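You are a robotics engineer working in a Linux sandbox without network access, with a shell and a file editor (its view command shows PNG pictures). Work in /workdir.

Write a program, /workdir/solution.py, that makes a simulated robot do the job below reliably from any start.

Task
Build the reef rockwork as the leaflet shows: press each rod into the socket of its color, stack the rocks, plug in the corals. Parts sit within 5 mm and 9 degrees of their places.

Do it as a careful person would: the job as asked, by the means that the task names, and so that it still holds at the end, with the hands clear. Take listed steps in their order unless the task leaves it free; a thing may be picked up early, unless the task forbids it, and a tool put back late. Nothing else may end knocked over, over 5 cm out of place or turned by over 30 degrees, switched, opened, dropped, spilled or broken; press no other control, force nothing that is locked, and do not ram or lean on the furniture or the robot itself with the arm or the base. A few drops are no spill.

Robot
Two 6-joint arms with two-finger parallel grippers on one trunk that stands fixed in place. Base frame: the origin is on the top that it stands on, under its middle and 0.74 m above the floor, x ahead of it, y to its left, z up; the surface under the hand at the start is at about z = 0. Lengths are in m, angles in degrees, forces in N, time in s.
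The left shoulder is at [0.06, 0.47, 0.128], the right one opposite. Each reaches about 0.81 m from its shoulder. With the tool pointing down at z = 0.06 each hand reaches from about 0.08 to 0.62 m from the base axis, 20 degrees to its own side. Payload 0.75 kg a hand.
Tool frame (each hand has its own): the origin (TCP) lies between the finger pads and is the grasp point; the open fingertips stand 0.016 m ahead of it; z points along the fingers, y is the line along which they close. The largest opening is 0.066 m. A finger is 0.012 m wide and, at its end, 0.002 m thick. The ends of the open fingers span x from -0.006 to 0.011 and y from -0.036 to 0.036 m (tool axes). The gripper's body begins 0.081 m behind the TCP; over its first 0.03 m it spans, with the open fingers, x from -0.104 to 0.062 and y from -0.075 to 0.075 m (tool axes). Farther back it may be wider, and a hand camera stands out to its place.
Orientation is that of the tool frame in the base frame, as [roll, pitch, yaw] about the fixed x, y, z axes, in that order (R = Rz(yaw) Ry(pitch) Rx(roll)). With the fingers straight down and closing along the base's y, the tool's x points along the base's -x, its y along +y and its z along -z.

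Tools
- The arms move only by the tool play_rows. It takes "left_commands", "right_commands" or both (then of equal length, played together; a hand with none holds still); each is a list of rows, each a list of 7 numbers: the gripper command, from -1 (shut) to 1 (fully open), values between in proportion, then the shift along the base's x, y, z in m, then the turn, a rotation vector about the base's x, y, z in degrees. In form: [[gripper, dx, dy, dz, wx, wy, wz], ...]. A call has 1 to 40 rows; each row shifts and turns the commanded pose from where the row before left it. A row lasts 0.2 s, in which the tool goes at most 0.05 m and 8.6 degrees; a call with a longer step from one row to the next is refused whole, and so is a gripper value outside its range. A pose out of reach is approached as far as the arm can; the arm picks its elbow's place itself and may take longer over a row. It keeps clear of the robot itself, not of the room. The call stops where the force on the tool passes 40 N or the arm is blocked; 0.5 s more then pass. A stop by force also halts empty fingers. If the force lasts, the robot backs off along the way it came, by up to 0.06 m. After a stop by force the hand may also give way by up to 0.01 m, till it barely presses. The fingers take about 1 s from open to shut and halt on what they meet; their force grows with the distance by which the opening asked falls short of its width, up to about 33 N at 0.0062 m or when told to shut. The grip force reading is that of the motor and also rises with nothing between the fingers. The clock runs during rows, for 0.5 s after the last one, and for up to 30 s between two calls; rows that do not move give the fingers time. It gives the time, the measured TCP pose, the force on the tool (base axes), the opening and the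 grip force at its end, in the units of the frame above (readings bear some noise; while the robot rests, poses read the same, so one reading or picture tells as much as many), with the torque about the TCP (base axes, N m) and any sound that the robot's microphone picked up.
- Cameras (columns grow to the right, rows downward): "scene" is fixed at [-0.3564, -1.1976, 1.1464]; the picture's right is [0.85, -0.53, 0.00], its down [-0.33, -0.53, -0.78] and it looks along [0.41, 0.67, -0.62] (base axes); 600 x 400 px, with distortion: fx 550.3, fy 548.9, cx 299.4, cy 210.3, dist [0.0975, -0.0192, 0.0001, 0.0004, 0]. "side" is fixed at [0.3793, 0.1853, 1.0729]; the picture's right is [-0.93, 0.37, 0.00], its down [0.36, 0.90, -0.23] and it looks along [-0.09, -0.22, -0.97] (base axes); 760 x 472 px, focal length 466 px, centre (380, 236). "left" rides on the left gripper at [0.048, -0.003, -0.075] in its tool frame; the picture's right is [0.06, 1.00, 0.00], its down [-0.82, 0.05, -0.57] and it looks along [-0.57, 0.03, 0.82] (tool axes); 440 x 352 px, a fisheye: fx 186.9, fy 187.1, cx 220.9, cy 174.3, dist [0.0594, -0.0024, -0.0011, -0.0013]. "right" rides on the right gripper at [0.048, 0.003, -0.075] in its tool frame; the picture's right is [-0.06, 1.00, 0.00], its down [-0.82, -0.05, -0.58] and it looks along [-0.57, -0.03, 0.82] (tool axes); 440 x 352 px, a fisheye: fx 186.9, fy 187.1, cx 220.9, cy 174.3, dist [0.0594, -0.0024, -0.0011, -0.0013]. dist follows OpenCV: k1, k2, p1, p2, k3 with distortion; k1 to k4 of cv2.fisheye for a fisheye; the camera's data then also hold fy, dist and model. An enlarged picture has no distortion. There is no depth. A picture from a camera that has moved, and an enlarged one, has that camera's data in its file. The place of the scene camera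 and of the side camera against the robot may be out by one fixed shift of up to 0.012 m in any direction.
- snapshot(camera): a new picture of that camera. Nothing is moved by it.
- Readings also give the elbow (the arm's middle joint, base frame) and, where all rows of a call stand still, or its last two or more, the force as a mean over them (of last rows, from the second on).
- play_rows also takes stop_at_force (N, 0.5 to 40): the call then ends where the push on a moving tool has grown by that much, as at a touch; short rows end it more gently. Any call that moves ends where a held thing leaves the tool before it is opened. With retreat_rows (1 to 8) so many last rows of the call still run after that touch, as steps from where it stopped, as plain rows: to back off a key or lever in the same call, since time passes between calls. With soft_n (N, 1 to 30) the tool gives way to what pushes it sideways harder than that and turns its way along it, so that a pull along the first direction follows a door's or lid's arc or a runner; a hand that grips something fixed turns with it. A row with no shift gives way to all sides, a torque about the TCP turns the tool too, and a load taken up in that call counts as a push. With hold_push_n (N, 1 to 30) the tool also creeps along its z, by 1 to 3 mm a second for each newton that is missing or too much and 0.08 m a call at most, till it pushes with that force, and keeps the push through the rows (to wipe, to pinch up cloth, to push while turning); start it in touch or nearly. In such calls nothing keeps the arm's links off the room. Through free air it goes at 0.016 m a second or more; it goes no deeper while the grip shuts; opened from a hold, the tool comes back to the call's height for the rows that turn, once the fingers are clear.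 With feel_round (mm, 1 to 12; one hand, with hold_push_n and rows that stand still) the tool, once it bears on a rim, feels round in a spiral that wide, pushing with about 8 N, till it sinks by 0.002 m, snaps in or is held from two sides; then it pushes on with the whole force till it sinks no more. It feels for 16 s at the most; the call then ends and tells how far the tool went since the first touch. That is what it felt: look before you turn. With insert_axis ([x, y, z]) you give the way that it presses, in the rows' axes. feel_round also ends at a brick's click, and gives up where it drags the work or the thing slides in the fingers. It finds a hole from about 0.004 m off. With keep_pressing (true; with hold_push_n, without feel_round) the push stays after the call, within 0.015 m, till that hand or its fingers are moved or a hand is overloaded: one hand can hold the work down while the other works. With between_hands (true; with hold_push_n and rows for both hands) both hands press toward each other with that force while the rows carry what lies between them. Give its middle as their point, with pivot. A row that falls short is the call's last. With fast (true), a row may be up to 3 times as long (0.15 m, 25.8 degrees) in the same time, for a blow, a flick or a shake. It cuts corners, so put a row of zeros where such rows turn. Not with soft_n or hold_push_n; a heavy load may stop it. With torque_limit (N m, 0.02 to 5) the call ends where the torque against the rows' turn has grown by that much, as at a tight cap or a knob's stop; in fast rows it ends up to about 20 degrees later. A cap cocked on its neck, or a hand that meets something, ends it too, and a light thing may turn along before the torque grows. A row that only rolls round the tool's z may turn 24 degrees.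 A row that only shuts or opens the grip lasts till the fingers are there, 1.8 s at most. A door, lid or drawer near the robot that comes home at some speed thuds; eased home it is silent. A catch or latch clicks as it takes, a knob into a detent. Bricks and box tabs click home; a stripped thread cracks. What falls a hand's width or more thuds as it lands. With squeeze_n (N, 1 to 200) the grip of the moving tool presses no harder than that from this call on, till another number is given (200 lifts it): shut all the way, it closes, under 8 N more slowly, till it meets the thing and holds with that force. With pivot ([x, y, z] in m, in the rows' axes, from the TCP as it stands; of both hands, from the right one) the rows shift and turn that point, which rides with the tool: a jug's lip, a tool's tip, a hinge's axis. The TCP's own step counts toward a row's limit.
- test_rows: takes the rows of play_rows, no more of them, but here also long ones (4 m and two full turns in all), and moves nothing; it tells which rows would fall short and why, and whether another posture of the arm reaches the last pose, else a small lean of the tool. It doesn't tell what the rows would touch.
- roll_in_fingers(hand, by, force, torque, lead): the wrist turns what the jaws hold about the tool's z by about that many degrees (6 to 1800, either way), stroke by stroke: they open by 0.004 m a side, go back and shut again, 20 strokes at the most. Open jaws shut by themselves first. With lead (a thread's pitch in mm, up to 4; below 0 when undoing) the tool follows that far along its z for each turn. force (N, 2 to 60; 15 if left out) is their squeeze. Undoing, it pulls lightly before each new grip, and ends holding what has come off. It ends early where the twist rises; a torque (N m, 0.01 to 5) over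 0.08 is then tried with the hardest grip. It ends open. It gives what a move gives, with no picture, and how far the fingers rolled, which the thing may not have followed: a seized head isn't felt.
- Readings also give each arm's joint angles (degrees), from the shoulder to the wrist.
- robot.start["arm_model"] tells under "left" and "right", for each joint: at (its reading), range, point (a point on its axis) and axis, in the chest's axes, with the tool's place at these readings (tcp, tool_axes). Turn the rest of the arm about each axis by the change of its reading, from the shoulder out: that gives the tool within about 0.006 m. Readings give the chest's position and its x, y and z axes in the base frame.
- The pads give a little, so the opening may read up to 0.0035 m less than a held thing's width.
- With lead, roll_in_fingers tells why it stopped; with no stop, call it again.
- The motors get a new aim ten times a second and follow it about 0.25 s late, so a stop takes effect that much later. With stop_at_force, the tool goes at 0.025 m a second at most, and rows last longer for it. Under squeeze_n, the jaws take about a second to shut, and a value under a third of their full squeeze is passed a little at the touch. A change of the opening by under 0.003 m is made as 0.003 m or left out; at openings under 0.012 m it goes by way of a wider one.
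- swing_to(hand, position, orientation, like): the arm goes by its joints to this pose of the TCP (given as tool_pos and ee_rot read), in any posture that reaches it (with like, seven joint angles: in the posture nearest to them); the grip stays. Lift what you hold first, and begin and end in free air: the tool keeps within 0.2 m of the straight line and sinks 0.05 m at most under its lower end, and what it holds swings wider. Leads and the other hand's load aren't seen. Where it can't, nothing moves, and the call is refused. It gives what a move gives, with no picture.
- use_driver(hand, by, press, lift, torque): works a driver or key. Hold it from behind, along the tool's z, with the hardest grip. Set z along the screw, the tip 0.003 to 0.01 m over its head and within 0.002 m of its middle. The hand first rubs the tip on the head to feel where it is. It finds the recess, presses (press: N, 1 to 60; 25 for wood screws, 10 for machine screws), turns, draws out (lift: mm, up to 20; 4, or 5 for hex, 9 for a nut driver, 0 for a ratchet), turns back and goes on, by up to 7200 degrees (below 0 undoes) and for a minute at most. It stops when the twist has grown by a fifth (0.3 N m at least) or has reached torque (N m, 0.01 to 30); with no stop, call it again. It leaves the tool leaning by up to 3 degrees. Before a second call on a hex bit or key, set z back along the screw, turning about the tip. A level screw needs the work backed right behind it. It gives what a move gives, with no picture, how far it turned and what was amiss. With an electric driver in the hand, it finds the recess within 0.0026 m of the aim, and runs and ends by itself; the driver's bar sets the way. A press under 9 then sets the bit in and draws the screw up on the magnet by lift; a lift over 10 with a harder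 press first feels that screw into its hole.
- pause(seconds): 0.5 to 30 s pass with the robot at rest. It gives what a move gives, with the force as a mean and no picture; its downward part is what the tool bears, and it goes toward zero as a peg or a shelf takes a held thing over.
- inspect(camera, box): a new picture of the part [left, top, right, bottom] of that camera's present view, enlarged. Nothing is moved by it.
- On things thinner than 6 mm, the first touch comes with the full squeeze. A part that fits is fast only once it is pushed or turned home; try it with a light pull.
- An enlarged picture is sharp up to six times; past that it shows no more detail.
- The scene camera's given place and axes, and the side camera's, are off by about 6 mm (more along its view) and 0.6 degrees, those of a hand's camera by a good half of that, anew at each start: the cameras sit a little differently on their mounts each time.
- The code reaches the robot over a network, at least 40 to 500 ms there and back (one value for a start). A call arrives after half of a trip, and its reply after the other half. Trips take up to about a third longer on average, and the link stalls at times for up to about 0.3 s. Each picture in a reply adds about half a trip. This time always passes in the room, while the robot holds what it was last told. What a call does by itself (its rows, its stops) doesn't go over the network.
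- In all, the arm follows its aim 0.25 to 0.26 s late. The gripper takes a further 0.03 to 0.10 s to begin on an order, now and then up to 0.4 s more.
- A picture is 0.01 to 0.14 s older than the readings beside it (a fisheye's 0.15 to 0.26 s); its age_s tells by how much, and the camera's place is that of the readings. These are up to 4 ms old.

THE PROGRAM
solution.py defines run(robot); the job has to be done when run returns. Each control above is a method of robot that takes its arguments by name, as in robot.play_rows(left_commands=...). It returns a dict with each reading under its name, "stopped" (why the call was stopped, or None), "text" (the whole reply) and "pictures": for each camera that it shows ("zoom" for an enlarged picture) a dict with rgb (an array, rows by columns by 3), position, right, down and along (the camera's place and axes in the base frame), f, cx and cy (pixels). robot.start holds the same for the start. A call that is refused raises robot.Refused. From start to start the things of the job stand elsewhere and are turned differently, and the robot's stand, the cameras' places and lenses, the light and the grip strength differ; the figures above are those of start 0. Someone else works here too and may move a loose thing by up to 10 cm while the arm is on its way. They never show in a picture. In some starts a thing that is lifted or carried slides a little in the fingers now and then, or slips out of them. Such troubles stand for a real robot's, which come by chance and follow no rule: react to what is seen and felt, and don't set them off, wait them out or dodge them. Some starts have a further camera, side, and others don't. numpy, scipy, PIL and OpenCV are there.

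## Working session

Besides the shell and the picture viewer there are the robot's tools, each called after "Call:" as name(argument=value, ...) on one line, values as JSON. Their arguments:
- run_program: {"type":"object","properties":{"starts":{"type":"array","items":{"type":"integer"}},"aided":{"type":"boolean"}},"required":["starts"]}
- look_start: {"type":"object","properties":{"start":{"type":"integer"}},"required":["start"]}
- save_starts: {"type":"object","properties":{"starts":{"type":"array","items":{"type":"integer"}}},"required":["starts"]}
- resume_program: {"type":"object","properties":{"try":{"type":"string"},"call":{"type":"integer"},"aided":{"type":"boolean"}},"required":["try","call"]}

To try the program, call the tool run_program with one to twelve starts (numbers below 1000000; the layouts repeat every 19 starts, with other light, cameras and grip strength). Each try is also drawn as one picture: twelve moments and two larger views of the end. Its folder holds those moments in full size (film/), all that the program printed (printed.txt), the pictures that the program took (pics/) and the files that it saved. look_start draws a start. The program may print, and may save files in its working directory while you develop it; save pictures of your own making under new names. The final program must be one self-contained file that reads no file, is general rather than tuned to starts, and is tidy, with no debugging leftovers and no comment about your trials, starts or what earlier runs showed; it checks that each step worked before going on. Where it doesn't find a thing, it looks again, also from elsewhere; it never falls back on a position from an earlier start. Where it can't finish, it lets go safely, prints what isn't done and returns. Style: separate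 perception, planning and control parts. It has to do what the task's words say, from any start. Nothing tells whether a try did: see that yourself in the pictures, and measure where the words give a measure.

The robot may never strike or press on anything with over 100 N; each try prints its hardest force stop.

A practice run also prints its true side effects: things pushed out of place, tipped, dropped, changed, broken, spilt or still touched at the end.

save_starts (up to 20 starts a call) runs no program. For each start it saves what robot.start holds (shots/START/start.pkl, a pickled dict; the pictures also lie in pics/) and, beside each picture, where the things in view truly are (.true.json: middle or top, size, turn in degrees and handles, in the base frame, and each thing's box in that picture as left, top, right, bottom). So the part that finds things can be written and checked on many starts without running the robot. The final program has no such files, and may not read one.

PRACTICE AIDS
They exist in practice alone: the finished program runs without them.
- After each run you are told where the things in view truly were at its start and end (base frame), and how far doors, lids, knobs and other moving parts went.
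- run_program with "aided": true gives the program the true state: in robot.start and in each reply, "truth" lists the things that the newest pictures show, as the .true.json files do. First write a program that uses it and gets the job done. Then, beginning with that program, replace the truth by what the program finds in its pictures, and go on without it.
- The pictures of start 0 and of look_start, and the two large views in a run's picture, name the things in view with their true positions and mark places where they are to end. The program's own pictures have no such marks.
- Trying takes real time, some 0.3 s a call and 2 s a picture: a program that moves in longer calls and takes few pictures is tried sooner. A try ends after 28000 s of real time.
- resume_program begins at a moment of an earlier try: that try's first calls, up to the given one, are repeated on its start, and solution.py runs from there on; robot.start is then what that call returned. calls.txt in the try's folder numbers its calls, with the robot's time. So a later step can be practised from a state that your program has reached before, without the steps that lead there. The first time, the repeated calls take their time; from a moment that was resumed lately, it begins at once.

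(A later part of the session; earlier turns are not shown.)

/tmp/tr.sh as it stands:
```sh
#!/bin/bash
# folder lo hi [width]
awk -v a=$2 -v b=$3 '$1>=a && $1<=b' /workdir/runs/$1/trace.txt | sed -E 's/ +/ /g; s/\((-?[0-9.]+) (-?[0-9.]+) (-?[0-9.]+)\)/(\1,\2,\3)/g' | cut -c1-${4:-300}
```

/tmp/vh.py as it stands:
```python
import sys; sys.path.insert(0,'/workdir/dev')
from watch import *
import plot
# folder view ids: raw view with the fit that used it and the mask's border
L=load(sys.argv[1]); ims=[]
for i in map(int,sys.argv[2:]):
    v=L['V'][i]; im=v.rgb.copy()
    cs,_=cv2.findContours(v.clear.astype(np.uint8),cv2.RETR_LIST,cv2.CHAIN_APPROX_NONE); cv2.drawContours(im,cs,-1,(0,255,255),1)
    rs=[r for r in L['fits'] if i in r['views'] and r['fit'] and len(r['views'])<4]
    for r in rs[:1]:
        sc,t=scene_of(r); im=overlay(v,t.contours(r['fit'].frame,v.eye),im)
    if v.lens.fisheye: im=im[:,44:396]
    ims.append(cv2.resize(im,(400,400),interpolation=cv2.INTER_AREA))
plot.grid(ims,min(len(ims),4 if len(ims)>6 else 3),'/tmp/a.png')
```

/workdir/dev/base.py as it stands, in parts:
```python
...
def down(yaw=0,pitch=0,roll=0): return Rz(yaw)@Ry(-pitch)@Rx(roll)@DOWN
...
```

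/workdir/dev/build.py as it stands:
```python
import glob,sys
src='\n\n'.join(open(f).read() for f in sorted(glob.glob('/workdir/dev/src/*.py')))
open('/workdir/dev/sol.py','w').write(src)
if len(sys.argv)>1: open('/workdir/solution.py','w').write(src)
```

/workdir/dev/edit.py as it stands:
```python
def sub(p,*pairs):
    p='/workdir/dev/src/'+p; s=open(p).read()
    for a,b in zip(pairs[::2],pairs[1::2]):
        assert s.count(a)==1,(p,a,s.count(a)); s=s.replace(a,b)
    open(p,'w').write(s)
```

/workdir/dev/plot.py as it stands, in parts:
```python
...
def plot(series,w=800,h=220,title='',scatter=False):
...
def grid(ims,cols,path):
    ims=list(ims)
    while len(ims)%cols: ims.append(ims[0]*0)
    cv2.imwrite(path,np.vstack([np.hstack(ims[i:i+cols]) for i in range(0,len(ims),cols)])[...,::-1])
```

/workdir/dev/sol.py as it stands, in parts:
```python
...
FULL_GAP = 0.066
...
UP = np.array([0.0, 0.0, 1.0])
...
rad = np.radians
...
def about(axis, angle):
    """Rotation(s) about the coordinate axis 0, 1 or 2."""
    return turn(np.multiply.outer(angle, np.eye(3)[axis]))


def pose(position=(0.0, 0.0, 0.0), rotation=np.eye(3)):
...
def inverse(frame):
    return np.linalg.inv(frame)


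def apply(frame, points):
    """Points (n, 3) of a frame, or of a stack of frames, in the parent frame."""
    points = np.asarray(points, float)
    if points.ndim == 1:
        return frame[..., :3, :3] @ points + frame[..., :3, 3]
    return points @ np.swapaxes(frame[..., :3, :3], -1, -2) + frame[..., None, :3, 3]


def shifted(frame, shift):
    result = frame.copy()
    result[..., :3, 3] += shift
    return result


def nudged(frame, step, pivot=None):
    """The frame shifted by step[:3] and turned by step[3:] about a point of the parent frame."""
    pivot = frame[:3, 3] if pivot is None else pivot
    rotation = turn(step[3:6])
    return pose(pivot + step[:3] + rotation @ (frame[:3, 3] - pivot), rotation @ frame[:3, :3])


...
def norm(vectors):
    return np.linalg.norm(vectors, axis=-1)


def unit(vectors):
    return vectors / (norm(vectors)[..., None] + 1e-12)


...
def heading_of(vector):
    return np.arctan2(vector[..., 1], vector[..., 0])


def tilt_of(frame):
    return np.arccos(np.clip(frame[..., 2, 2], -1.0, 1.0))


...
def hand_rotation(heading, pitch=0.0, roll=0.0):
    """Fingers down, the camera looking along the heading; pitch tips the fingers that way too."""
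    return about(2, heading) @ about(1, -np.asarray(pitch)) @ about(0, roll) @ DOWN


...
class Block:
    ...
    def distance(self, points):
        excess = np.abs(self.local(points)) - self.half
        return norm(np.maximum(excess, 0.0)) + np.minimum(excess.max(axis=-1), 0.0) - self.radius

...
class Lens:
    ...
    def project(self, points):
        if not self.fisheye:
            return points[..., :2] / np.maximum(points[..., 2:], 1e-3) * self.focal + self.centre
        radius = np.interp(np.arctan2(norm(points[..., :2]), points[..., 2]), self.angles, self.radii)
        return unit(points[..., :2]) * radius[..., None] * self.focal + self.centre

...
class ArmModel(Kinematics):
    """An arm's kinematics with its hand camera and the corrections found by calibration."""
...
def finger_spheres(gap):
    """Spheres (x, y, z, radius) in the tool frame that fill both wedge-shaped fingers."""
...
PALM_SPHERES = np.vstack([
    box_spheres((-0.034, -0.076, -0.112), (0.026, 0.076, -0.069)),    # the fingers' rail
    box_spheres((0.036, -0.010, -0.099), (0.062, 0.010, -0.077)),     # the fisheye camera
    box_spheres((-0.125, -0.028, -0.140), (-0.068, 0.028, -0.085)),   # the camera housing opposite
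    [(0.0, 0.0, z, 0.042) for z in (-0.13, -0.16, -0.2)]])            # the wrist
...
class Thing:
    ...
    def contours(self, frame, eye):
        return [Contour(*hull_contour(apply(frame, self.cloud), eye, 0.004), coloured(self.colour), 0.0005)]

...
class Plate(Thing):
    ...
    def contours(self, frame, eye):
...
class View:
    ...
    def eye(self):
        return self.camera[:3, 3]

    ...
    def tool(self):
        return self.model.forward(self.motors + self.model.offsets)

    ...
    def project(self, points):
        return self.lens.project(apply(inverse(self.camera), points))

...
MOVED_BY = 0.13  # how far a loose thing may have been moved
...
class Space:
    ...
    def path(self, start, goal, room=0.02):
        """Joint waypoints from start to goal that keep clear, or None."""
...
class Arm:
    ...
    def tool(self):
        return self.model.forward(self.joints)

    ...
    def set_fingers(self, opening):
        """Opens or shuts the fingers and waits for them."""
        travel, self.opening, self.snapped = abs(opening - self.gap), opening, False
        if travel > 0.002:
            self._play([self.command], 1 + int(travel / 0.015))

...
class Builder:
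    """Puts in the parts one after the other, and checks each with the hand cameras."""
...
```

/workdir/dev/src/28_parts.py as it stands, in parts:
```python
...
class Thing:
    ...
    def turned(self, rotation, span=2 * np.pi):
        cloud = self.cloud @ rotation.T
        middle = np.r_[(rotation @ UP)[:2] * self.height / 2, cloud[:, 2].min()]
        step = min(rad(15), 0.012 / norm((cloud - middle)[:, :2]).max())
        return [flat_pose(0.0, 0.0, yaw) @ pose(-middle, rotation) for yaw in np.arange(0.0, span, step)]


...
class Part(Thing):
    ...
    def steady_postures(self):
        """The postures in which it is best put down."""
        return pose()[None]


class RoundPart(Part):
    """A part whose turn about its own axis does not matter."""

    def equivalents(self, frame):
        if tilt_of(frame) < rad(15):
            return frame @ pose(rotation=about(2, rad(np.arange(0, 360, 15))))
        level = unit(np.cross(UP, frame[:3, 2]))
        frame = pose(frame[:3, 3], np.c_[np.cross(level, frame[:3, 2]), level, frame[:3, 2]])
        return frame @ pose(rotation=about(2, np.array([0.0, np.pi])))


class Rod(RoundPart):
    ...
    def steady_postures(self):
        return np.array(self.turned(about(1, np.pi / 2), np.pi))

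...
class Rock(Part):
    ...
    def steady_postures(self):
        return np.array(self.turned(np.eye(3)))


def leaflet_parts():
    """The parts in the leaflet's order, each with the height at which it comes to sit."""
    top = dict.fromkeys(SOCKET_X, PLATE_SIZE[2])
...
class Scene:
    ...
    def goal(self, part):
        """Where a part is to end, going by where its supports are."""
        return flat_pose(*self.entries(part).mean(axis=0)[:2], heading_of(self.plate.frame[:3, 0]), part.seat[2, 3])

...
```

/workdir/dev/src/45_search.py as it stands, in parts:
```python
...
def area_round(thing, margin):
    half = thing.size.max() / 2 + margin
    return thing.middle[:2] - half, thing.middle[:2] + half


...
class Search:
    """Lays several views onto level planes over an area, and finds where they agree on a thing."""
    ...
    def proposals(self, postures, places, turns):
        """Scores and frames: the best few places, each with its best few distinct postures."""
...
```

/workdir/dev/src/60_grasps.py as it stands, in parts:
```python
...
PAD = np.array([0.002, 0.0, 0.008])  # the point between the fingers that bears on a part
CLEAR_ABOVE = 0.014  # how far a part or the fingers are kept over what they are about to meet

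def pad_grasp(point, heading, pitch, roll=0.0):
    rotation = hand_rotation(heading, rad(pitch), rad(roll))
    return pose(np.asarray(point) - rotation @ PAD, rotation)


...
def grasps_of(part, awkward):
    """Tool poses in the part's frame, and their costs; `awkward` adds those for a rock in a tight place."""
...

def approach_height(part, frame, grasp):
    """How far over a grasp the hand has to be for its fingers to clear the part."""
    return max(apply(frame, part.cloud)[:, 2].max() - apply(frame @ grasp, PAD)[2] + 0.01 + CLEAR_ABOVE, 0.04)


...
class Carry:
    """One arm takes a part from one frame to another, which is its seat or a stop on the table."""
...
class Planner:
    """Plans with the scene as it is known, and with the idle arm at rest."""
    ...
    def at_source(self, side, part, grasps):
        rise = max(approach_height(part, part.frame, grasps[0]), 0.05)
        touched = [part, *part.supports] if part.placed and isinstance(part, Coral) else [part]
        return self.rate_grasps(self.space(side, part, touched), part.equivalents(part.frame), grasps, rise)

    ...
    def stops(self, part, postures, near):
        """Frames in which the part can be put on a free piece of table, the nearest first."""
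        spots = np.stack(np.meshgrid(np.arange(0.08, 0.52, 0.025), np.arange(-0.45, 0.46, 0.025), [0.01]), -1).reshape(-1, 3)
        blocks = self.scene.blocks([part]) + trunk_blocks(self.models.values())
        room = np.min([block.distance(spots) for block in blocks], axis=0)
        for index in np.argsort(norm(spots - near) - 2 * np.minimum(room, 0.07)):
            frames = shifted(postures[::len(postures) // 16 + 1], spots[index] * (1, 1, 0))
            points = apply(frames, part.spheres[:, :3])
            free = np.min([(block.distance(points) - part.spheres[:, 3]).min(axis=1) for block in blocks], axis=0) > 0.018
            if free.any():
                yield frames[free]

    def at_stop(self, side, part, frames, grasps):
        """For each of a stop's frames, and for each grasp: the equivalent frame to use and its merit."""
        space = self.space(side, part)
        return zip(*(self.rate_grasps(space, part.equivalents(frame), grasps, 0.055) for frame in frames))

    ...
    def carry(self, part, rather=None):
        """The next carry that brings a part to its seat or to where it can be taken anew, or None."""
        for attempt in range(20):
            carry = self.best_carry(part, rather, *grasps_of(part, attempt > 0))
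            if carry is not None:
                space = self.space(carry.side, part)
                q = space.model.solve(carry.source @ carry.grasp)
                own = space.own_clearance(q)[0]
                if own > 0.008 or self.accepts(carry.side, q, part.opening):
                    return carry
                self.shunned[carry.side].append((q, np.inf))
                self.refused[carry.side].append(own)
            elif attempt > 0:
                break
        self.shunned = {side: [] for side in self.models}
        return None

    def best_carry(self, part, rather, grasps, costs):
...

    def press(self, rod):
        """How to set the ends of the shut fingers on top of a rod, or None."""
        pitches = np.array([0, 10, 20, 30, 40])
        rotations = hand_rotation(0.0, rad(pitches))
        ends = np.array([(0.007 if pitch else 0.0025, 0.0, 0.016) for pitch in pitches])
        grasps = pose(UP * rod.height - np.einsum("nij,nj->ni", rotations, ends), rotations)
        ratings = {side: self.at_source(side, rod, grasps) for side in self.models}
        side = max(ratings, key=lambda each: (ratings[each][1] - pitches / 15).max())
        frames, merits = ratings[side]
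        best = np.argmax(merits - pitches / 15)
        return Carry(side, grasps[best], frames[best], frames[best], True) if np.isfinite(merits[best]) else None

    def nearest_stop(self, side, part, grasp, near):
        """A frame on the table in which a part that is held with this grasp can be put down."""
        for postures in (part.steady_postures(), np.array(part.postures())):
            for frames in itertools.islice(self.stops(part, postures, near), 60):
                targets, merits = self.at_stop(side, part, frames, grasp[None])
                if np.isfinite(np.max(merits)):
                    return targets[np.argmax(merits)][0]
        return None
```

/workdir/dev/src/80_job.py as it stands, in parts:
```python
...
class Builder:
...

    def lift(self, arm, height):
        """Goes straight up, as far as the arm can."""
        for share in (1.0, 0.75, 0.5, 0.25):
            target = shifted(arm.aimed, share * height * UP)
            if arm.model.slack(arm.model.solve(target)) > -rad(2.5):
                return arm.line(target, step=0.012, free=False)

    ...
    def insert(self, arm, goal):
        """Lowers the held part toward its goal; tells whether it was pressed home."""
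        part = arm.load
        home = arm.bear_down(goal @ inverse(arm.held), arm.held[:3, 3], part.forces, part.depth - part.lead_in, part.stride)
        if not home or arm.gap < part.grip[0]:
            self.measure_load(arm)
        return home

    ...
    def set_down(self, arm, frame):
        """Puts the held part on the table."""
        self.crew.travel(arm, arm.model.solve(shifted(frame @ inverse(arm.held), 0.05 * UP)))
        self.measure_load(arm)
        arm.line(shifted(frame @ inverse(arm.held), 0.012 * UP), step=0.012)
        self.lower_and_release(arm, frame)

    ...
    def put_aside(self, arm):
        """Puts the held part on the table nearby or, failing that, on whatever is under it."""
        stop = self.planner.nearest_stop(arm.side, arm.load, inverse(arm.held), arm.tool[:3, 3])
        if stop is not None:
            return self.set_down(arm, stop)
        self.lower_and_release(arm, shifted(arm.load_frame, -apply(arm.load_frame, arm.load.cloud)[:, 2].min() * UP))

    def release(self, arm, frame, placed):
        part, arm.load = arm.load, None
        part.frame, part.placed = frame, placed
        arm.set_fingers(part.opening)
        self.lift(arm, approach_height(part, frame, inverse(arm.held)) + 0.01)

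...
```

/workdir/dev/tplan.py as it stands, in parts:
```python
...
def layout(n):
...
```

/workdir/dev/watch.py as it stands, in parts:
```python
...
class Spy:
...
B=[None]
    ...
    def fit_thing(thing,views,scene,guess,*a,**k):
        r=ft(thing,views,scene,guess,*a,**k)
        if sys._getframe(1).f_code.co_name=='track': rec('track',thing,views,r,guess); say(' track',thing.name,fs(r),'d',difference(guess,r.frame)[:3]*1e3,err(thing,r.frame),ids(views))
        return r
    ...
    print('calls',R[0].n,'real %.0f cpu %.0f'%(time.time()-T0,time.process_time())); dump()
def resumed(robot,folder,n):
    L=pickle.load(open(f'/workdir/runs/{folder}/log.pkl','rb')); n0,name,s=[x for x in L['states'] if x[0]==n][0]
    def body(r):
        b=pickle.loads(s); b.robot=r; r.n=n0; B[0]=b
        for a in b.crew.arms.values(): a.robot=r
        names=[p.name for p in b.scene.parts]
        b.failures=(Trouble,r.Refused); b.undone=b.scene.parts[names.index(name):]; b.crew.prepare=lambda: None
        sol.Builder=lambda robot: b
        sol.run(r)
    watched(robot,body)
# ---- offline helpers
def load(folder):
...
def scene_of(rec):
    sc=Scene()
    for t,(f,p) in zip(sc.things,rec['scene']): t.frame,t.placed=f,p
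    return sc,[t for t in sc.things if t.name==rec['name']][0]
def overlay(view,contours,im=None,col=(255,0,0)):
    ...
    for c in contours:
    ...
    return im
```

```bash
cd /workdir; cat > /tmp/e.py <<'E'
import sys; sys.path.insert(0,'/workdir/dev')
from edit import sub
sub('28_parts.py',
'''        """The postures in which it is best put down."""
        return pose()[None]
''','''        """The postures in which it is best put down."""
        return pose()[None]

    def topples(self, frame):
        """Whether it would fall onto its underside if it were let go like this."""
        return False

    def settled(self, frame):
        """Where it comes to rest when it is let go on the table."""
        if not self.topples(frame):
            return frame
        points, axis = apply(frame, self.cloud), unit(np.cross(frame[:3, 2], UP))
        level = nudged(frame, np.r_[0.0, 0.0, 0.0, axis * tilt_of(frame)], points[np.argmin(points[:, 2])])
        return shifted(level, -level[2, 3] * UP)
''',
'''        return np.array(self.turned(np.eye(3)))
''','''        return np.array(self.turned(np.eye(3)))

    def topples(self, frame):
        return rad(15) < tilt_of(frame) < rad(85)
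''')
sub('60_grasps.py',
'''def approach_height(''','''def righting_grasps(rock):
    """Grasps, in its frame, from above a rock that lies on its side or upside down."""
    across = rock.frame[:3, 1 + np.argmin(np.abs(rock.frame[2, 1:3]))]
    tools = [pad_grasp(rock.middle + shift * rock.frame[:3, 0] + rise * UP, heading_of(across) + side * np.pi / 2, pitch)
             for shift, rise, side, pitch in itertools.product(
                 (0.0, -0.01, 0.01), (0.0, 0.005, 0.01), (-1, 1), (-46, -42, -36, -20, 0, 20, 45, 54, 60, 65))]
    return inverse(rock.frame) @ np.array(tools)


def most_upright(rock, grasp):
    """The rotation nearest to upright in which a rock held with this grasp can be set on the table."""
    pitches, rolls = np.meshgrid(rad(np.arange(-60, 95, 4)), rad(np.arange(-60, 61, 4)))
    hands = hand_rotation(0.0, pitches.ravel(), rolls.ravel())
    frames = pose(rotation=hands) @ inverse(grasp)
    spheres = np.vstack([finger_spheres(FULL_GAP), PALM_SPHERES + (0, 0, 0, 0.008)])
    room = (apply(frames @ grasp, spheres[:, :3])[..., 2] - spheres[:, 3]).min(axis=1) - apply(frames, rock.cloud)[..., 2].min(axis=1)
    return frames[np.argmin(np.where(room > 0.002, tilt_of(frames), np.inf)), :3, :3]


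def approach_height(''',
'''        for index in np.argsort(norm(spots - near) - 2 * np.minimum(room, 0.07)):
            frames = shifted(postures[::len(postures) // 16 + 1], spots[index] * (1, 1, 0))
            points = apply(frames, part.spheres[:, :3])
            free = np.min([(block.distance(points) - part.spheres[:, 3]).min(axis=1) for block in blocks], axis=0) > 0.018
            if free.any():
                yield frames[free]
''','''        postures = np.array(postures)[::len(postures) // 16 + 1]
        points = apply(np.array([(frame, part.settled(frame)) for frame in postures]), part.spheres[:, :3])
        for spot in spots[np.argsort(norm(spots - near) - 2 * np.minimum(room, 0.07))] * (1, 1, 0):
            gaps = np.array([block.distance(points + spot) - part.spheres[:, 3] for block in blocks])
            free = gaps.min(axis=(0, 2, 3)) > 0.018
            if free.any():
                yield shifted(postures[free], spot)
''',
'''            carry = self.best_carry(part, rather, *grasps_of(part, attempt > 0))
''','''            carry = self.best_carry(part, rather, *grasps_of(part, attempt > 0))
            if carry is None and isinstance(part, Rock) and tilt_of(part.frame) > rad(20):
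                carry = self.righting(part)
''',
'''    def press(self, rod):''','''    def righting(self, rock):
        """A carry that leans a fallen rock so far that it topples onto its underside, or None."""
        grasps = righting_grasps(rock)
        rotations = [most_upright(rock, grasp) for grasp in grasps]
        options = [(tilt_of(rotation) / rad(5) - merit, side, grasp, source, rotation) for side in self.models
                   for grasp, rotation, source, merit in zip(grasps, rotations, *self.at_source(side, rock, grasps))
                   if np.isfinite(merit)]
        for _, side, grasp, source, rotation in sorted(options, key=lambda option: option[0])[:12]:
            near = self.models[side].shoulder * (1, 0.5, 0) + (0.25, 0.0, 0.0)
            backed_out = grasp @ pose(-BACK_OUT * UP)
            target = self.nearest_stop(side, rock, np.array([grasp, backed_out]), near, rock.turned(rotation))
            if target is not None:
                return Carry(side, grasp, source, target, False)
        return None

    def press(self, rod):''',
'''    def nearest_stop(self, side, part, grasp, near):
        """A frame on the table in which a part that is held with this grasp can be put down."""
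        for postures in (part.steady_postures(), np.array(part.postures())):
            for frames in itertools.islice(self.stops(part, postures, near), 60):
                targets, merits = self.at_stop(side, part, frames, grasp[None])
                if np.isfinite(np.max(merits)):
                    return targets[np.argmax(merits)][0]
        return None
''','''    def nearest_stop(self, side, part, grasps, near, postures):
        """A frame on the table for a part in one of the postures, with room for the hand in all these grasps."""
        options = []
        for frames in itertools.islice(self.stops(part, postures, near), 80):
            options += [(merits.min(), targets[0]) for targets, merits in zip(*self.at_stop(side, part, frames, grasps))
                        if np.isfinite(merits.min())]
            if len(options) > 12:
                break
        return max(options, key=lambda option: option[0])[1] if options else None
''',
'''CLEAR_ABOVE = 0.014''','''BACK_OUT = 0.05  # how far the hand draws back from a rock that is to topple
CLEAR_ABOVE = 0.014''')
sub('80_job.py',
'''    def lift(self, arm, height):
        """Goes straight up, as far as the arm can."""
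        for share in (1.0, 0.75, 0.5, 0.25):
            target = shifted(arm.aimed, share * height * UP)
''','''    def lift(self, arm, height, way=UP):
        """Goes straight up, as far as the arm can."""
        for share in (1.0, 0.75, 0.5, 0.25):
            target = shifted(arm.aimed, share * height * way)
''',
'''        stop = self.planner.nearest_stop(arm.side, arm.load, inverse(arm.held), arm.tool[:3, 3])
        if stop is not None:
            return self.set_down(arm, stop)
''','''        for postures in (arm.load.steady_postures(), arm.load.postures()):
            stop = self.planner.nearest_stop(arm.side, arm.load, inverse(arm.held)[None], arm.tool[:3, 3], postures)
            if stop is not None:
                return self.set_down(arm, stop)
''',
'''        part.frame, part.placed = frame, placed
        arm.set_fingers(part.opening)
''','''        part.frame, part.placed = part.settled(frame), placed
        arm.set_fingers(part.opening)
        if part.topples(frame):
            self.lift(arm, BACK_OUT, -arm.aimed[:3, 2])
''')
E
python3 /tmp/e.py; python3 dev/build.py; cat > /tmp/tp.py <<'E'
import sys; sys.path.insert(0,'/workdir/dev')
from tplan import *
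def ang(T):
    R=T[:3,:3]; roll=np.degrees(np.arcsin(R[2,1])); pitch=np.degrees(np.arctan2(-R[2,0],-R[2,2])); return 'p%.0f r%.0f'%(pitch,roll)
for n in (0,5):
  for name in ('white rock','beige','purple','long','pink','grey'):
    for roll in (180,90):
        s,sc=layout(n); models=[ArmModel(s,k) for k in ('left','right')]
        P=Planner(sc,models,lambda *a:True)
        for p in sc.parts:
            if p.name.startswith(name): break
            p.frame=sc.goal(p); p.placed=True
        p.frame=shifted(p.turned(p.frame[:3,:3]@about(0,rad(roll)))[0],p.frame[:3,3])
        t=time.time(); c=P.carry(p)
        print(n,name,roll,'%.0fs'%(time.time()-t),*(('NONE',) if c is None else (c.side,np.round((apply(c.grasp,PAD)-UP*p.height/2)*1e3),ang(c.source@c.grasp),'->',ang(c.target@c.grasp),'tilt %.0f'%np.degrees(tilt_of(c.target)),np.round(c.target[:2,3],2))),flush=True)
E
python3 /tmp/tp.py
```

```text
0 white rock 180 2s right [-10.  -0. -10.] p-42 r-0 -> p73 r-5 tilt 65 [ 0.11 -0.2 ]
0 white rock 90 2s right [ 0. 10.  0.] p20 r0 -> p0 r-56 tilt 34 [ 0.24 -0.43]
0 beige 180 2s right [ 10.  -0. -10.] p-36 r0 -> p71 r11 tilt 73 [ 0.15 -0.21]
0 beige 90 2s right [10. 10.  0.] p45 r0 -> p0 r56 tilt 34 [ 0.14 -0.24]
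0 purple 180 2s right [-10.  -0.   0.] p-36 r0 -> p73 r7 tilt 71 [ 0.41 -0.35]
0 purple 90 2s right [-10.  10.  -0.] p-36 r0 -> p-0 r60 tilt 30 [ 0.44 -0.34]
0 long 180 2s right [ 10.   0. -10.] p-36 r0 -> p89 r-2 tilt 55 [ 0.41 -0.34]
0 long 90 2s right [10. 10.  0.] p45 r0 -> p-0 r60 tilt 30 [ 0.43 -0.36]
0 pink 180 2s left [-10.  -0.  -5.] p-36 r-0 -> p69 r7 tilt 75 [0.17 0.2 ]
0 pink 90 2s left [-10.  10.  -0.] p-20 r0 -> p19 r50 tilt 40 [0.18 0.19]
0 grey 180 2s left [-10.  -0. -10.] p54 r0 -> p-44 r-3 tilt 82 [0.35 0.23]
0 grey 90 2s left [-10.  10.  -0.] p20 r0 -> p-13 r-51 tilt 39 [0.38 0.26]
5 white rock 180 2s left [-10.  -0. -10.] p-36 r0 -> p74 r-8 tilt 70 [0.39 0.22]
5 white rock 90 2s right [10. 10. -0.] p20 r0 -> p-0 r56 tilt 34 [ 0.46 -0.39]
5 beige 180 2s right [-10.   0. -10.] p-42 r0 -> p70 r-10 tilt 68 [ 0.46 -0.39]
5 beige 90 2s right [-10.  10.   0.] p-20 r0 -> p-0 r56 tilt 34 [ 0.23 -0.34]
5 purple 180 2s right [ 10.  -0. -10.] p-42 r0 -> p70 r-9 tilt 69 [ 0.23 -0.29]
5 purple 90 2s right [-10.  10.  -0.] p-36 r0 -> p-0 r60 tilt 30 [ 0.24 -0.34]
5 long 180 2s left [-10.  -0. -10.] p-36 r-0 -> p89 r-2 tilt 55 [0.33 0.24]
5 long 90 2s left [10. 10.  0.] p-20 r0 -> p16 r-59 tilt 31 [0.31 0.25]
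5 pink 180 2s right [ 10.   0. -10.] p-36 r0 -> p69 r-7 tilt 75 [ 0.24 -0.3 ]
5 pink 90 2s left [-10.  10.   0.] p20 r0 -> p-19 r-50 tilt 40 [0.31 0.26]
5 grey 180 2s left [10. -0. -5.] p-36 r0 -> p68 r-4 tilt 76 [0.32 0.26]
5 grey 90 2s left [-10.  10.   0.] p20 r0 -> p-13 r-51 tilt 39 [0.31 0.26]
```

```bash
cd /workdir; cat dev/run_watch.py; cat > solution.py <<'E'
import sys; sys.path.insert(0,'/workdir/dev')
import watch
def run(robot): watch.resumed(robot,'028_start1007',427)
E
sed -n '425,429p' runs/028_start1007/calls.txt | cut -c1-150
```

```text
import sys; sys.path.insert(0,'/workdir/dev')
import watch
def run(robot): watch.watched(robot)
425 751.1 s play_rows
426 752.9 s play_rows
427 754.5 s play_rows
428 759.0 s play_rows
429 759.5 s snapshot
```

Call:
resume_program(try="028_start1007", call=427, aided=true)

```text
start 1007: the program ran to its end; ended at 755 s after 0 calls; force stops 0; side effects: none; picture: runs/029_start1007/film.png
truly, at the start (base frame, m): rock base plate middle [0.242, -0.013, 0.009], turned 70.0 degrees; white rock middle [0.56, -0.303, 0.021], turned 79.0 degrees; beige rock middle [0.15, -0.32, 0.021], turned -23.0 degrees; purple rock middle [0.444, -0.369, 0.025], turned -147.0 degrees; pink rock middle [0.074, 0.281, 0.016], turned 34.0 degrees; grey rock middle [0.416, 0.276, 0.018], turned 1.0 degrees; long arch rock middle [0.427, 0.104, 0.015], turned -96.0 degrees; teal staghorn coral middle [0.428, -0.235, 0.028], turned 28.0 degrees; orange polyp coral middle [0.407, -0.14, 0.019], turned -71.0 degrees; green brain coral middle [0.241, -0.299, 0.013], turned -75.0 degrees; orange rod middle [0.267, 0.337, 0.06], turned -95.0 degrees; yellow rod middle [0.262, 0.282, 0.044], turned -95.0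 degrees; green rod middle [0.272, 0.391, 0.051], turned -95.0 degrees; frag holder middle [0.311, -0.286, 0.014], turned -93.0 degrees; leaflet middle [0.582, 0.063, 0.133], turned -88.0 degrees; rod holder middle [0.267, 0.337, 0.014], turned -95.0 degrees
truly, at the end (base frame, m): rock base plate middle [0.242, -0.013, 0.009], turned 70.0 degrees; white rock middle [0.21, -0.102, 0.039], turned 70.0 degrees; beige rock middle [0.248, 0.001, 0.039], turned 73.0 degrees; purple rock middle [0.277, 0.086, 0.043], turned 71.0 degrees; pink rock middle [0.176, 0.229, 0.016], turned 129.0 degrees; grey rock middle [0.416, 0.276, 0.018], turned 1.0 degrees; long arch rock middle [0.229, -0.05, 0.075], turned -110.0 degrees; teal staghorn coral middle [0.428, -0.235, 0.028], turned 28.0 degrees; orange polyp coral middle [0.407, -0.14, 0.019], turned -71.0 degrees; green brain coral middle [0.241, -0.299, 0.013], turned -75.0 degrees; orange rod middle [0.21, -0.103, 0.056], turned -127.0 degrees; yellow rod middle [0.247, 0.001, 0.04], turned -111.0 degrees; green rod middle [0.277, 0.085, 0.047], turned -140.0 degrees; rod holder middle [0.267, 0.339, 0.014], turned -95.0 degrees; leaflet middle [0.582, 0.063, 0.133], turned -88.0 degrees; frag holder middle [0.311, -0.286, 0.014], turned -93.0 degrees
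 File "/workdir/dev/sol.py", line 2231, in build
    self.install(self.undone[0])
    ~~~~~~~~~~~~^^^^^^^^^^^^^^^^
  File "/workdir/dev/sol.py", line 2242, in install
    except self.failures as trouble:
    ...<4 lines>...
        self.recover(let_go=attempt % 3 == 0)
TypeError: catching classes that do not inherit from BaseException is not allowed

During handling of the above exception, another exception occurred:

Traceback (most recent call last):
  File "/workdir/dev/watch.py", line 127, in watched
    try: (body or sol.run)(R[0])
         ~~~~~~~~~~~~~~~~~^^^^^^
  File "/workdir/dev/watch.py", line 140, in body
    sol.run(r)
    ~~~~~~~^^^
  File "/workdir/dev/sol.py", line 2512, in run
    except builder.failures as trouble:
TypeError: catching classes that do not inherit from BaseException is not allowed

calls 427 real 506 cpu 1
```

```bash
cd /workdir; python3 - <<'E'
p='/workdir/dev/watch.py'; s=open(p).read()
a="""        sol.Builder=lambda robot: b
        sol.run(r)
"""
b="""        def init(self,robot): self.__dict__.update(b.__dict__); B[0]=self
        Builder.__init__=init
        if then: return then(b)
        sol.run(r)
"""
assert a in s; s=s.replace(a,b).replace("def resumed(robot,folder,n):","def resumed(robot,folder,n,then=None):"); open(p,'w').write(s)
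E
```

```text
(no output)
```

Call:
resume_program(try="028_start1007", call=427, aided=true)

```text
start 1007: the program ran to its end; ended at 1119 s after 171 calls; force stops 0; side effects: none; picture: runs/030_start1007/film.png
truly, at the start (base frame, m): rock base plate middle [0.242, -0.013, 0.009], turned 70.0 degrees; white rock middle [0.56, -0.303, 0.021], turned 79.0 degrees; beige rock middle [0.15, -0.32, 0.021], turned -23.0 degrees; purple rock middle [0.444, -0.369, 0.025], turned -147.0 degrees; pink rock middle [0.074, 0.281, 0.016], turned 34.0 degrees; grey rock middle [0.416, 0.276, 0.018], turned 1.0 degrees; long arch rock middle [0.427, 0.104, 0.015], turned -96.0 degrees; teal staghorn coral middle [0.428, -0.235, 0.028], turned 28.0 degrees; orange polyp coral middle [0.407, -0.14, 0.019], turned -71.0 degrees; green brain coral middle [0.241, -0.299, 0.013], turned -75.0 degrees; orange rod middle [0.267, 0.337, 0.06], turned -95.0 degrees; yellow rod middle [0.262, 0.282, 0.044], turned -95.0 degrees; green rod middle [0.272, 0.391, 0.051], turned -95.0 degrees; frag holder middle [0.311, -0.286, 0.014], turned -93.0 degrees; leaflet middle [0.582, 0.063, 0.133], turned -88.0 degrees; rod holder middle [0.267, 0.337, 0.014], turned -95.0 degrees
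truly, at the end (base frame, m): rock base plate middle [0.242, -0.013, 0.009], turned 70.0 degrees; white rock middle [0.21, -0.102, 0.039], turned 70.0 degrees; beige rock middle [0.248, 0.001, 0.039], turned 73.0 degrees; purple rock middle [0.277, 0.086, 0.043], turned 71.0 degrees; pink rock middle [0.237, 0.19, 0.027], turned -86.0 degrees; grey rock middle [0.416, 0.276, 0.018], turned 1.0 degrees; long arch rock middle [0.229, -0.05, 0.075], turned -110.0 degrees; teal staghorn coral middle [0.428, -0.235, 0.028], turned 28.0 degrees; orange polyp coral middle [0.407, -0.14, 0.019], turned -71.0 degrees; green brain coral middle [0.241, -0.299, 0.013], turned -75.0 degrees; orange rod middle [0.21, -0.103, 0.056], turned -127.0 degrees; green rod middle [0.277, 0.085, 0.047], turned -140.0 degrees; rod holder middle [0.267, 0.339, 0.014], turned -95.0 degrees; frag holder middle [0.311, -0.286, 0.014], turned -93.0 degrees
440 pink rock: the fingers missed it
459 pink rock: the left arm was stopped: stopped in row 6 (left hand): the held thing left the tool; the commanded pose is now the measured one
494 pink rock: no arm can take it
501 pink rock: no arm can take it
508 pink rock: no arm can take it
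515 pink rock: no arm can take it
522 pink rock: no arm can take it
529 pink rock: no arm can take it
536 pink rock: no arm can take it
591 pink rock: it has moved
594 Stopped: the pink rock could not be put in
598 Not done: pink rock, grey rock, teal staghorn coral, orange polyp coral, green brain coral.
calls 598 real 331 cpu 85
```

```bash
cd /workdir; /tmp/tr.sh 030_start1007 427 503 230 | grep -v "track plate\|track holder"; echo ...; /tmp/tr.sh 030_start1007 536 594 200 | grep -v "track plate\|track holder"; python3 /tmp/vh.py 030_start1007 0 1 2 3 4 5
```

```text
 427 0 == pink rock real 1
 427 0 carry left pitch -136 roll 4 STOP [265.7 192.9] 1s
 431 763 track pink rock a0.90 s1.00 n276 d [0.4 0.7 0. ] err [ 3.5 -1.4 -0.3] tilt 176/180 yaw 1 [0, 1]
 432 763 accepts True
 432 763 carry left pitch -134 roll -4 STOP [341.8 235.8] 1s
 434 774 close a0.98 s1.00 n110 d [-0.9 -1. 0.7] err [ 2.7 -1.7 0.4] tilt 176/180 yaw -0 2
 436 778 settle [ 0.4 -0.1 -0.1]
 440 784 ** moved pink rock [0.176, 0.229, 0.016] 129.0 180 -> [0.205, 0.204, 0.016] 65.0 180
 440 784 PRINT pink rock: the fingers missed it
 444 791 == pink rock real 29
 445 791 accepts True
 445 791 carry left pitch -132 roll -3 STOP [335.3 240.1] 1s
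 450 801 track pink rock a0.10 s1.00 n276 d [ 0.5 -3.5 -1.1] err [-23.1 18.8 -0.6] tilt 174/180 yaw 64 [3, 4]
 450 801 locate pink rock a0.96 s1.00 n276 err [ 2.9 -1.1 -0.7] tilt 176/180 yaw 1 1s [3, 4]
 450 801 carry left pitch 140 roll 3 STOP [346.9 312.1] 1s
 452 808 close a0.99 s1.00 n138 d [0.1 0.1 0.3] err [ 2.6 -0.9 -0.4] tilt 178/180 yaw 2 5
 454 812 settle [ 0.4 0.2 -0.1]
 458 817 held a0.94 s0.78 n107 gap 46.7 d [-1.1 -0.1 -0.2] [0.3 0.2 0.4] err [ 2.2 -0.9 0.1] tilt 178/180 yaw 1 6
 459 820 !! stopped in row 6 (left hand): the held thing left the tool; the commanded pose is now the measured one ['heard: thud', 'stopped in row 6 (left hand): the held thing left the tool; the commanded pose is now the measured
 459 820 PRINT pink rock: the left arm was stopped: stopped in row 6 (left hand): the held thing left the tool; the commanded pose is now the measured one
 463 827 == pink rock real 59
 488 862 locate pink rock a0.93 s0.84 n463 err [ 1.9 -1.1 -0.4] tilt 178/180 yaw -1 2s 
 488 862 built pink rock a0.05 s0.44 n673 d [ 0.3 -3.7 0.6] err [ 11.6 -259.2 90.6] tilt 0/180 yaw -1 [7, 8, 9, 10, 11, 12, 13, 14, 15, 16, 17, 18]
 488 862 carry None 3s
 494 883 track pink rock a0.92 s1.00 n276 d [0.2 0.6 0.1] err [ 2. -0.7 -0.2] tilt 178/180 yaw 0 [19, 20]
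 494 883 carry None 3s
 494 883 PRINT pink rock: no arm can take it
 497 892 == pink rock real 118
 497 892 carry None 2s
 501 900 track pink rock a0.93 s1.00 n276 d [-0.3 0.1 -0.2] err [ 1.6 -0.5 -0.4] tilt 178/180 yaw 0 [21, 22]
 501 900 carry None 3s
 501 900 PRINT pink rock: no arm can take it
...
 536 989 track pink rock a0.91 s1.00 n276 d [-0.9 -0.8 -0.4] err [ 2. -1.1 -0.5] tilt 179/180 yaw 0 [31, 32]
 536 989 carry None 2s
 536 989 PRINT pink rock: no arm can take it
 539 998 == pink rock real 228
 539 998 carry None 2s
 543 1005 track pink rock a0.91 s0.98 n270 d [0.1 1.4 0.7] err [ 1.9 -0.5 0.3] tilt 176/180 yaw -0 [33, 34]
 543 1005 carry left pitch 177 roll 2 STOP [164.4 200.1] 1s
 545 1012 close a0.96 s1.00 n138 d [ 0. -0.5 -0.3] err [ 1.9 -0.6 -0.1] tilt 178/180 yaw 0 35
 547 1015 settle [ 0.6 0.2 -0.3]
 551 1020 held a0.85 s0.83 n115 gap 45.3 d [ 0.9 -0.2 0.4] [ 0.9 0. -3.3] err [ 2.4 -0.8 0.1] tilt 178/179 yaw -1 36
 553 1027 held a0.90 s0.83 n115 gap 45.1 d [ 0.8 -0.3 0.1] [ 1. 0.6 -3.1] err [ 4. -1.6 0.7] tilt 102/104 yaw -5 37
 560 1035 down [-1.1 0.3 16.7] 0:0(-0.5,-0.8,12.9) 0:1(-0.2,-0.4,9.4) 0:2(0.0,0.1,5.2) 0:5(-0.2,-0.0,2.3) 0:8(0.4,-0.1,2.3) 0:2(0.5,0.0,2.4)
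 561 1037 ** moved pink rock [0.179, 0.202, 0.033] 121.0 105 -> [0.207, 0.186, 0.016] 91.0 180
 562 1038 == pink rock real 265
 562 1038 carry left pitch 144 roll 78 STOP [220.3 194.8] 1s
 566 1049 track pink rock a0.11 s1.00 n220 d [ 1.4 -7.6 -1.2] err [-24.9 7.2 16. ] tilt 98/180 yaw 28 [38, 39]
 566 1049 locate pink rock a0.90 s1.00 n276 err [ 2.8 -0.9 0.1] tilt 177/180 yaw -0 1s [38, 39]
 566 1049 carry left pitch 144 roll 3 STOP [215.2 195.7] 1s
 568 1060 close a0.97 s1.00 n138 d [-0.4 -0.1 -0.1] err [ 2.7 -1.2 -0. ] tilt 178/180 yaw -0 40
 571 1065 settle [ 0.7 -0.4 0.3]
 575 1071 SLID
 575 1071 held a0.67 s0.83 n115 gap 38.2 d [ 0.9 -0.2 8.9] [-2.1 5.7 4. ] err [ 1.9 -4.5 -6.5] tilt 173/179 yaw 15 41
 577 1078 SLID
 577 1078 held a0.82 s0.81 n112 gap 38.2 d [ 2.9 0.3 -5.5] [-4.9 -6.6 10.9] err [3.4 0.2 0.2] tilt 70/70 yaw -5 42
 582 1084 down [-2.4 3.9 12.7] 0:1(0.2,1.2,8.1) 0:1(0.3,1.9,3.6) 0:7(0.1,1.5,2.9) 0:1(0.2,1.4,2.9)
 583 1086 ** moved pink rock [0.228, 0.201, 0.033] -133.0 74 -> [0.237, 0.19, 0.027] -86.0 87
 585 1090 == pink rock real 308
 585 1090 carry left pitch 20 roll 0 0s
 589 1097 track pink rock a0.06 s1.00 n276 d [ 0.5 -5.5 -0.9] err [-31.9 -1.5 -11.9] tilt 0/87 yaw -67 [43, 44]
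 589 1097 locate pink rock a0.53 s0.97 n241 err [ 8.7 1. -3.8] tilt 130/87 yaw 48 1s [43, 44]
 589 1097 carry left pitch 113 roll 18 STOP [171.3 217.8] 1s
 591 1105 close a0.37 s1.00 n138 d [ 1. -0.1 0.6] err [ 9.9 0.9 -2.9] tilt 129/87 yaw 47 45
 591 1105 PRINT pink rock: it has moved
 594 1110 PRINT Stopped: the pink rock could not be put in
```

View /tmp/a.png

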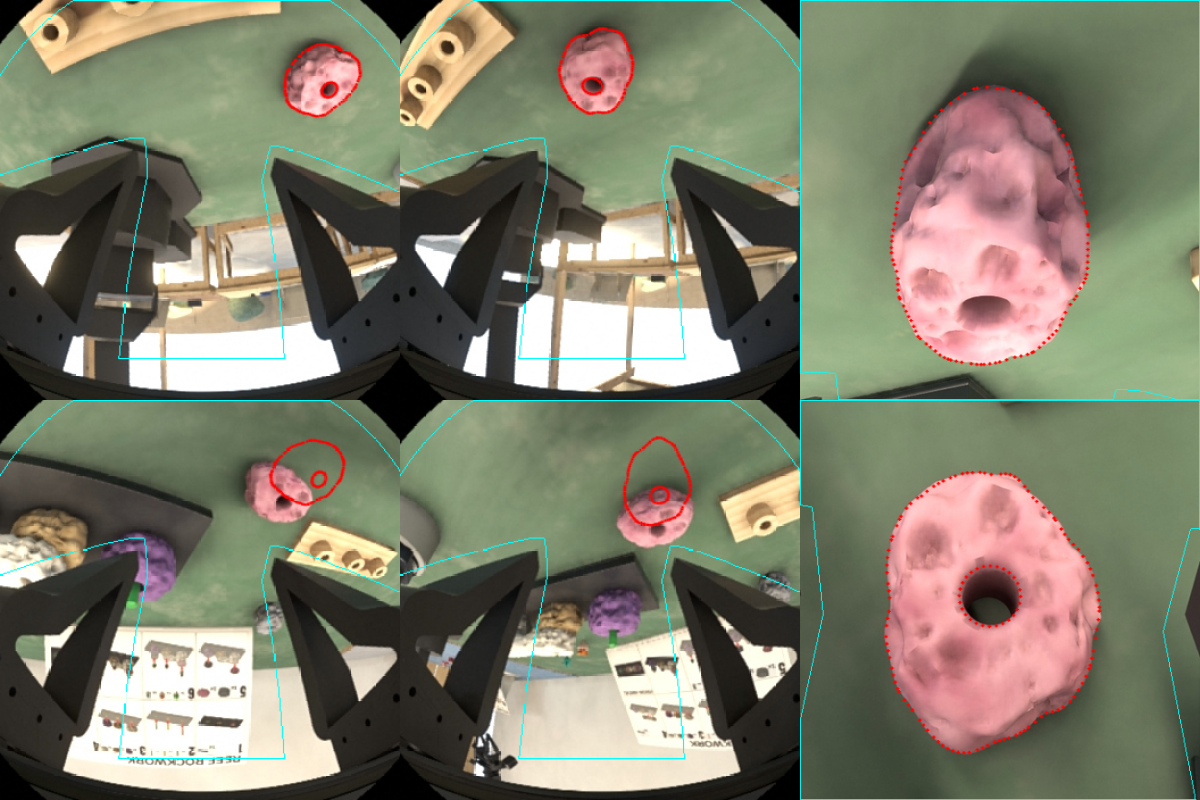

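```bash
cd /workdir; sed -n 1,59p dev/src/45_search.py; cat > /tmp/t.py <<'E'
import sys; sys.path.insert(0,'/workdir/dev')
from watch import *
import plot
L=load('030_start1007')
r=[r for r in L['fits'] if r['kind']=='locate' and r['n']==589][0]
sc,t=scene_of(r); V=L['V'][r['views']]; print(r['truth'][t.name])
t0=time.time()
post=[f for phi in range(0,360,30) for f in t.turned(about(0,np.pi/2)@about(2,rad(phi)))]
S=Search(t,V,sc,area_round(t,MOVED_BY)); props=S.proposals(post,1,30); print(len(post),time.time()-t0)
res=[]
for s,f in props:
    fit=fit_thing(t,V,sc,f); res.append((fit.agreement,s,fit)); 
print(time.time()-t0)
for k,(a,s,fit) in enumerate(res): print(k,'%.2f %.2f'%(a,s),(apply(fit.frame,UP*t.height/2)-r['truth'][t.name]['centre'])*1e3,'tilt %.0f'%np.degrees(tilt_of(fit.frame)),'up in rock %.0f'%np.degrees(heading_of(fit.frame[2,:2])),'z head %.0f'%np.degrees(heading_of(fit.frame[:3,2])))
best=max(res,key=lambda x:x[0])[2]
ims=[]
for v in V+[L['V'][45]]:
    im=overlay(v,t.contours(best.frame,v.eye))
    if v.lens.fisheye:
        c=v.project(apply(best.frame,t.cloud)).mean(0).astype(int); im=im[max(c[1]-55,0):c[1]+55,max(c[0]-55,0):c[0]+55]
    ims.append(cv2.resize(im,(400,400),interpolation=cv2.INTER_CUBIC))
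plot.grid(ims,3,'/tmp/a.png')
E
python3 /tmp/t.py
```

```text
# =============================================================================
# Perception: searching the table for a thing
# =============================================================================

TABLE_AREA = ((-0.12, -0.72), (0.82, 0.72))


def area_round(thing, margin):
    half = thing.size.max() / 2 + margin
    return thing.middle[:2] - half, thing.middle[:2] + half


def section(cloud, height):
    """Points that span the level cut through a convex body."""
    low, high = cloud[cloud[:, 2] <= height, None], cloud[None, cloud[:, 2] > height]
    return (low + (high - low) * (height - low[..., 2:]) / (high - low)[..., 2:]).reshape(-1, 3)[:, :2]


def contrast_kernel(points, cell):
    """Takes the mean within the points' hull less the mean of a band round it."""
    half = int((np.abs(points).max() + 0.014) / cell) + 1
    inner = np.zeros((2 * half + 1, 2 * half + 1), np.uint8)
    cv2.fillConvexPoly(inner, cv2.convexHull(((points[:, ::-1] / cell + half) * 16).astype(np.int32)), 1, shift=4)
    away = cv2.distanceTransform(1 - inner, cv2.DIST_L2, 5) * cell
    band = (away > 0.003) & (away < 0.013)
    return (inner / inner.sum() - band / band.sum()).astype(np.float32)


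class Search:
    """Lays several views onto level planes over an area, and finds where they agree on a thing."""

    def __init__(self, thing, views, scene, area=TABLE_AREA):
        self.thing, self.views, self.layers, self.likes = thing, views, {}, {}
        self.cell = 0.004 if np.ptp(area, axis=0).max() > 0.3 else 0.002
        axes = [np.arange(low, high, self.cell) for low, high in zip(*area)]
        self.grid = np.stack(np.meshgrid(*axes, [0.0], indexing="ij"), axis=-1)[:, :, 0]
        if isinstance(thing, Part):
            self.grid[..., 2] = scene.ground(self.grid)
        self.unexplained = [self._unexplained(view, scene.known([thing])) for view in views]

    def _unexplained(self, view, others):
        """Mask of the pixels that show neither the robot nor a known thing that might be mistaken."""
        clouds = [block.corners() for block in view.screens]
        clouds += [apply(other.frame, other.cloud) for other in others if isinstance(other, Leaflet)]
        clouds += [apply(other.frame, cloud) for other in others for cloud, colour in other.patches()
                   if np.abs(np.subtract(TONES[colour], TONES[self.thing.colour])[:2]).max() < 0.2]
        return view.clear * (1 - cv2.dilate(view.silhouette(clouds), None, iterations=2))

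    def _layer(self, colour, height):
        """How much the plane at this height shows the colour, on average over the views."""
        if colour not in self.likes:
            self.likes[colour] = [likeness(view.tones, colour) * mask for view, mask in zip(self.views, self.unexplained)]
        if (colour, height) not in self.layers:
            points, total, weights = self.grid + height * UP, 0.1 * 0.15, 0.15
            for view, like, mask in zip(self.views, self.likes[colour], self.unexplained):
                pixels, steepness = view.project(points), np.maximum(unit(view.eye - points)[..., 2], 0.0) ** 2
                total, weights = total + steepness * view.sample(like, pixels), weights + steepness * view.sample(mask, pixels)
            self.layers[colour, height] = (total / weights).astype(np.float32)
        return self.layers[colour, height]
{'name': 'pink rock', 'centre': [0.237, 0.19, 0.027], 'size': [0.067, 0.048, 0.032], 'yaw': -86.0, 'tilt': 87, 'foot_top_z': [-0.015, 0.07]}
288 0.8802807331085205
5.405300855636597
0 0.86 0.59 [ 4.   0.6 -0.3] tilt 88 up in rock -33 z head 9
1 0.72 0.58 [2.2 0.5 0.9] tilt 92 up in rock -148 z head -171
2 0.52 0.58 [2.2 0.4 0.5] tilt 91 up in rock 29 z head -169
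3 0.85 0.57 [ 4.   0.6 -0.2] tilt 88 up in rock -32 z head 8
4 0.73 0.57 [2.2 0.4 0.9] tilt 92 up in rock -149 z head -171
5 0.53 0.56 [3.3 1.7 2.1] tilt 89 up in rock 130 z head 13
6 0.55 0.55 [3.2 1.7 2.1] tilt 90 up in rock 131 z head 13
7 0.84 0.54 [ 4.1  0.6 -0.3] tilt 87 up in rock -34 z head 9
8 0.61 0.54 [ 4.6 -0.7  0.7] tilt 87 up in rock 160 z head 10
9 0.47 0.54 [ 5.1  1.5 -2.9] tilt 73 up in rock 30 z head -135
10 0.56 0.53 [ 2.  -0.3  0.9] tilt 92 up in rock 9 z head -169
11 0.70 0.53 [ 4.2  3.2 -5.7] tilt 86 up in rock 143 z head 9
12 0.74 0.53 [2.9 0.7 0.4] tilt 95 up in rock -148 z head -172
13 0.38 0.53 [ 1.  -6.3  0.4] tilt 87 up in rock -101 z head -171
14 0.84 0.53 [ 4.1  0.6 -0.2] tilt 87 up in rock -33 z head 8
15 0.54 0.53 [ 2.5 -0.2  0.5] tilt 91 up in rock 14 z head -171
16 0.87 0.53 [ 4.1  0.6 -0.2] tilt 87 up in rock -33 z head 8
17 0.63 0.52 [ 4.6 -0.6  0.8] tilt 88 up in rock 162 z head 8
18 0.52 0.52 [2.3 0.3 0.4] tilt 92 up in rock 27 z head -170
19 0.74 0.52 [2.8 0.6 0.7] tilt 94 up in rock -148 z head -173
20 0.73 0.52 [2.7 0.6 0.7] tilt 95 up in rock -149 z head -172
21 0.48 0.51 [3.  0.9 0.8] tilt 87 up in rock 144 z head 39
22 0.85 0.51 [ 4.1  0.6 -0.3] tilt 88 up in rock -33 z head 9
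23 0.45 0.51 [ 2.8 -0.1  0.8] tilt 94 up in rock 150 z head 28
24 0.72 0.51 [2.8 0.6 0.6] tilt 95 up in rock -148 z head -172
25 0.86 0.50 [ 4.1  0.6 -0.2] tilt 88 up in rock -32 z head 8
26 0.45 0.50 [ 6.1 -0.3  1. ] tilt 105 up in rock -75 z head 69
27 0.53 0.50 [ 2.3 -0.3  0.4] tilt 90 up in rock 13 z head -172
28 0.62 0.50 [ 4.6 -0.8  0.8] tilt 88 up in rock 159 z head 9
29 0.70 0.50 [ 4.2  3.  -5.4] tilt 86 up in rock 144 z head 9
```

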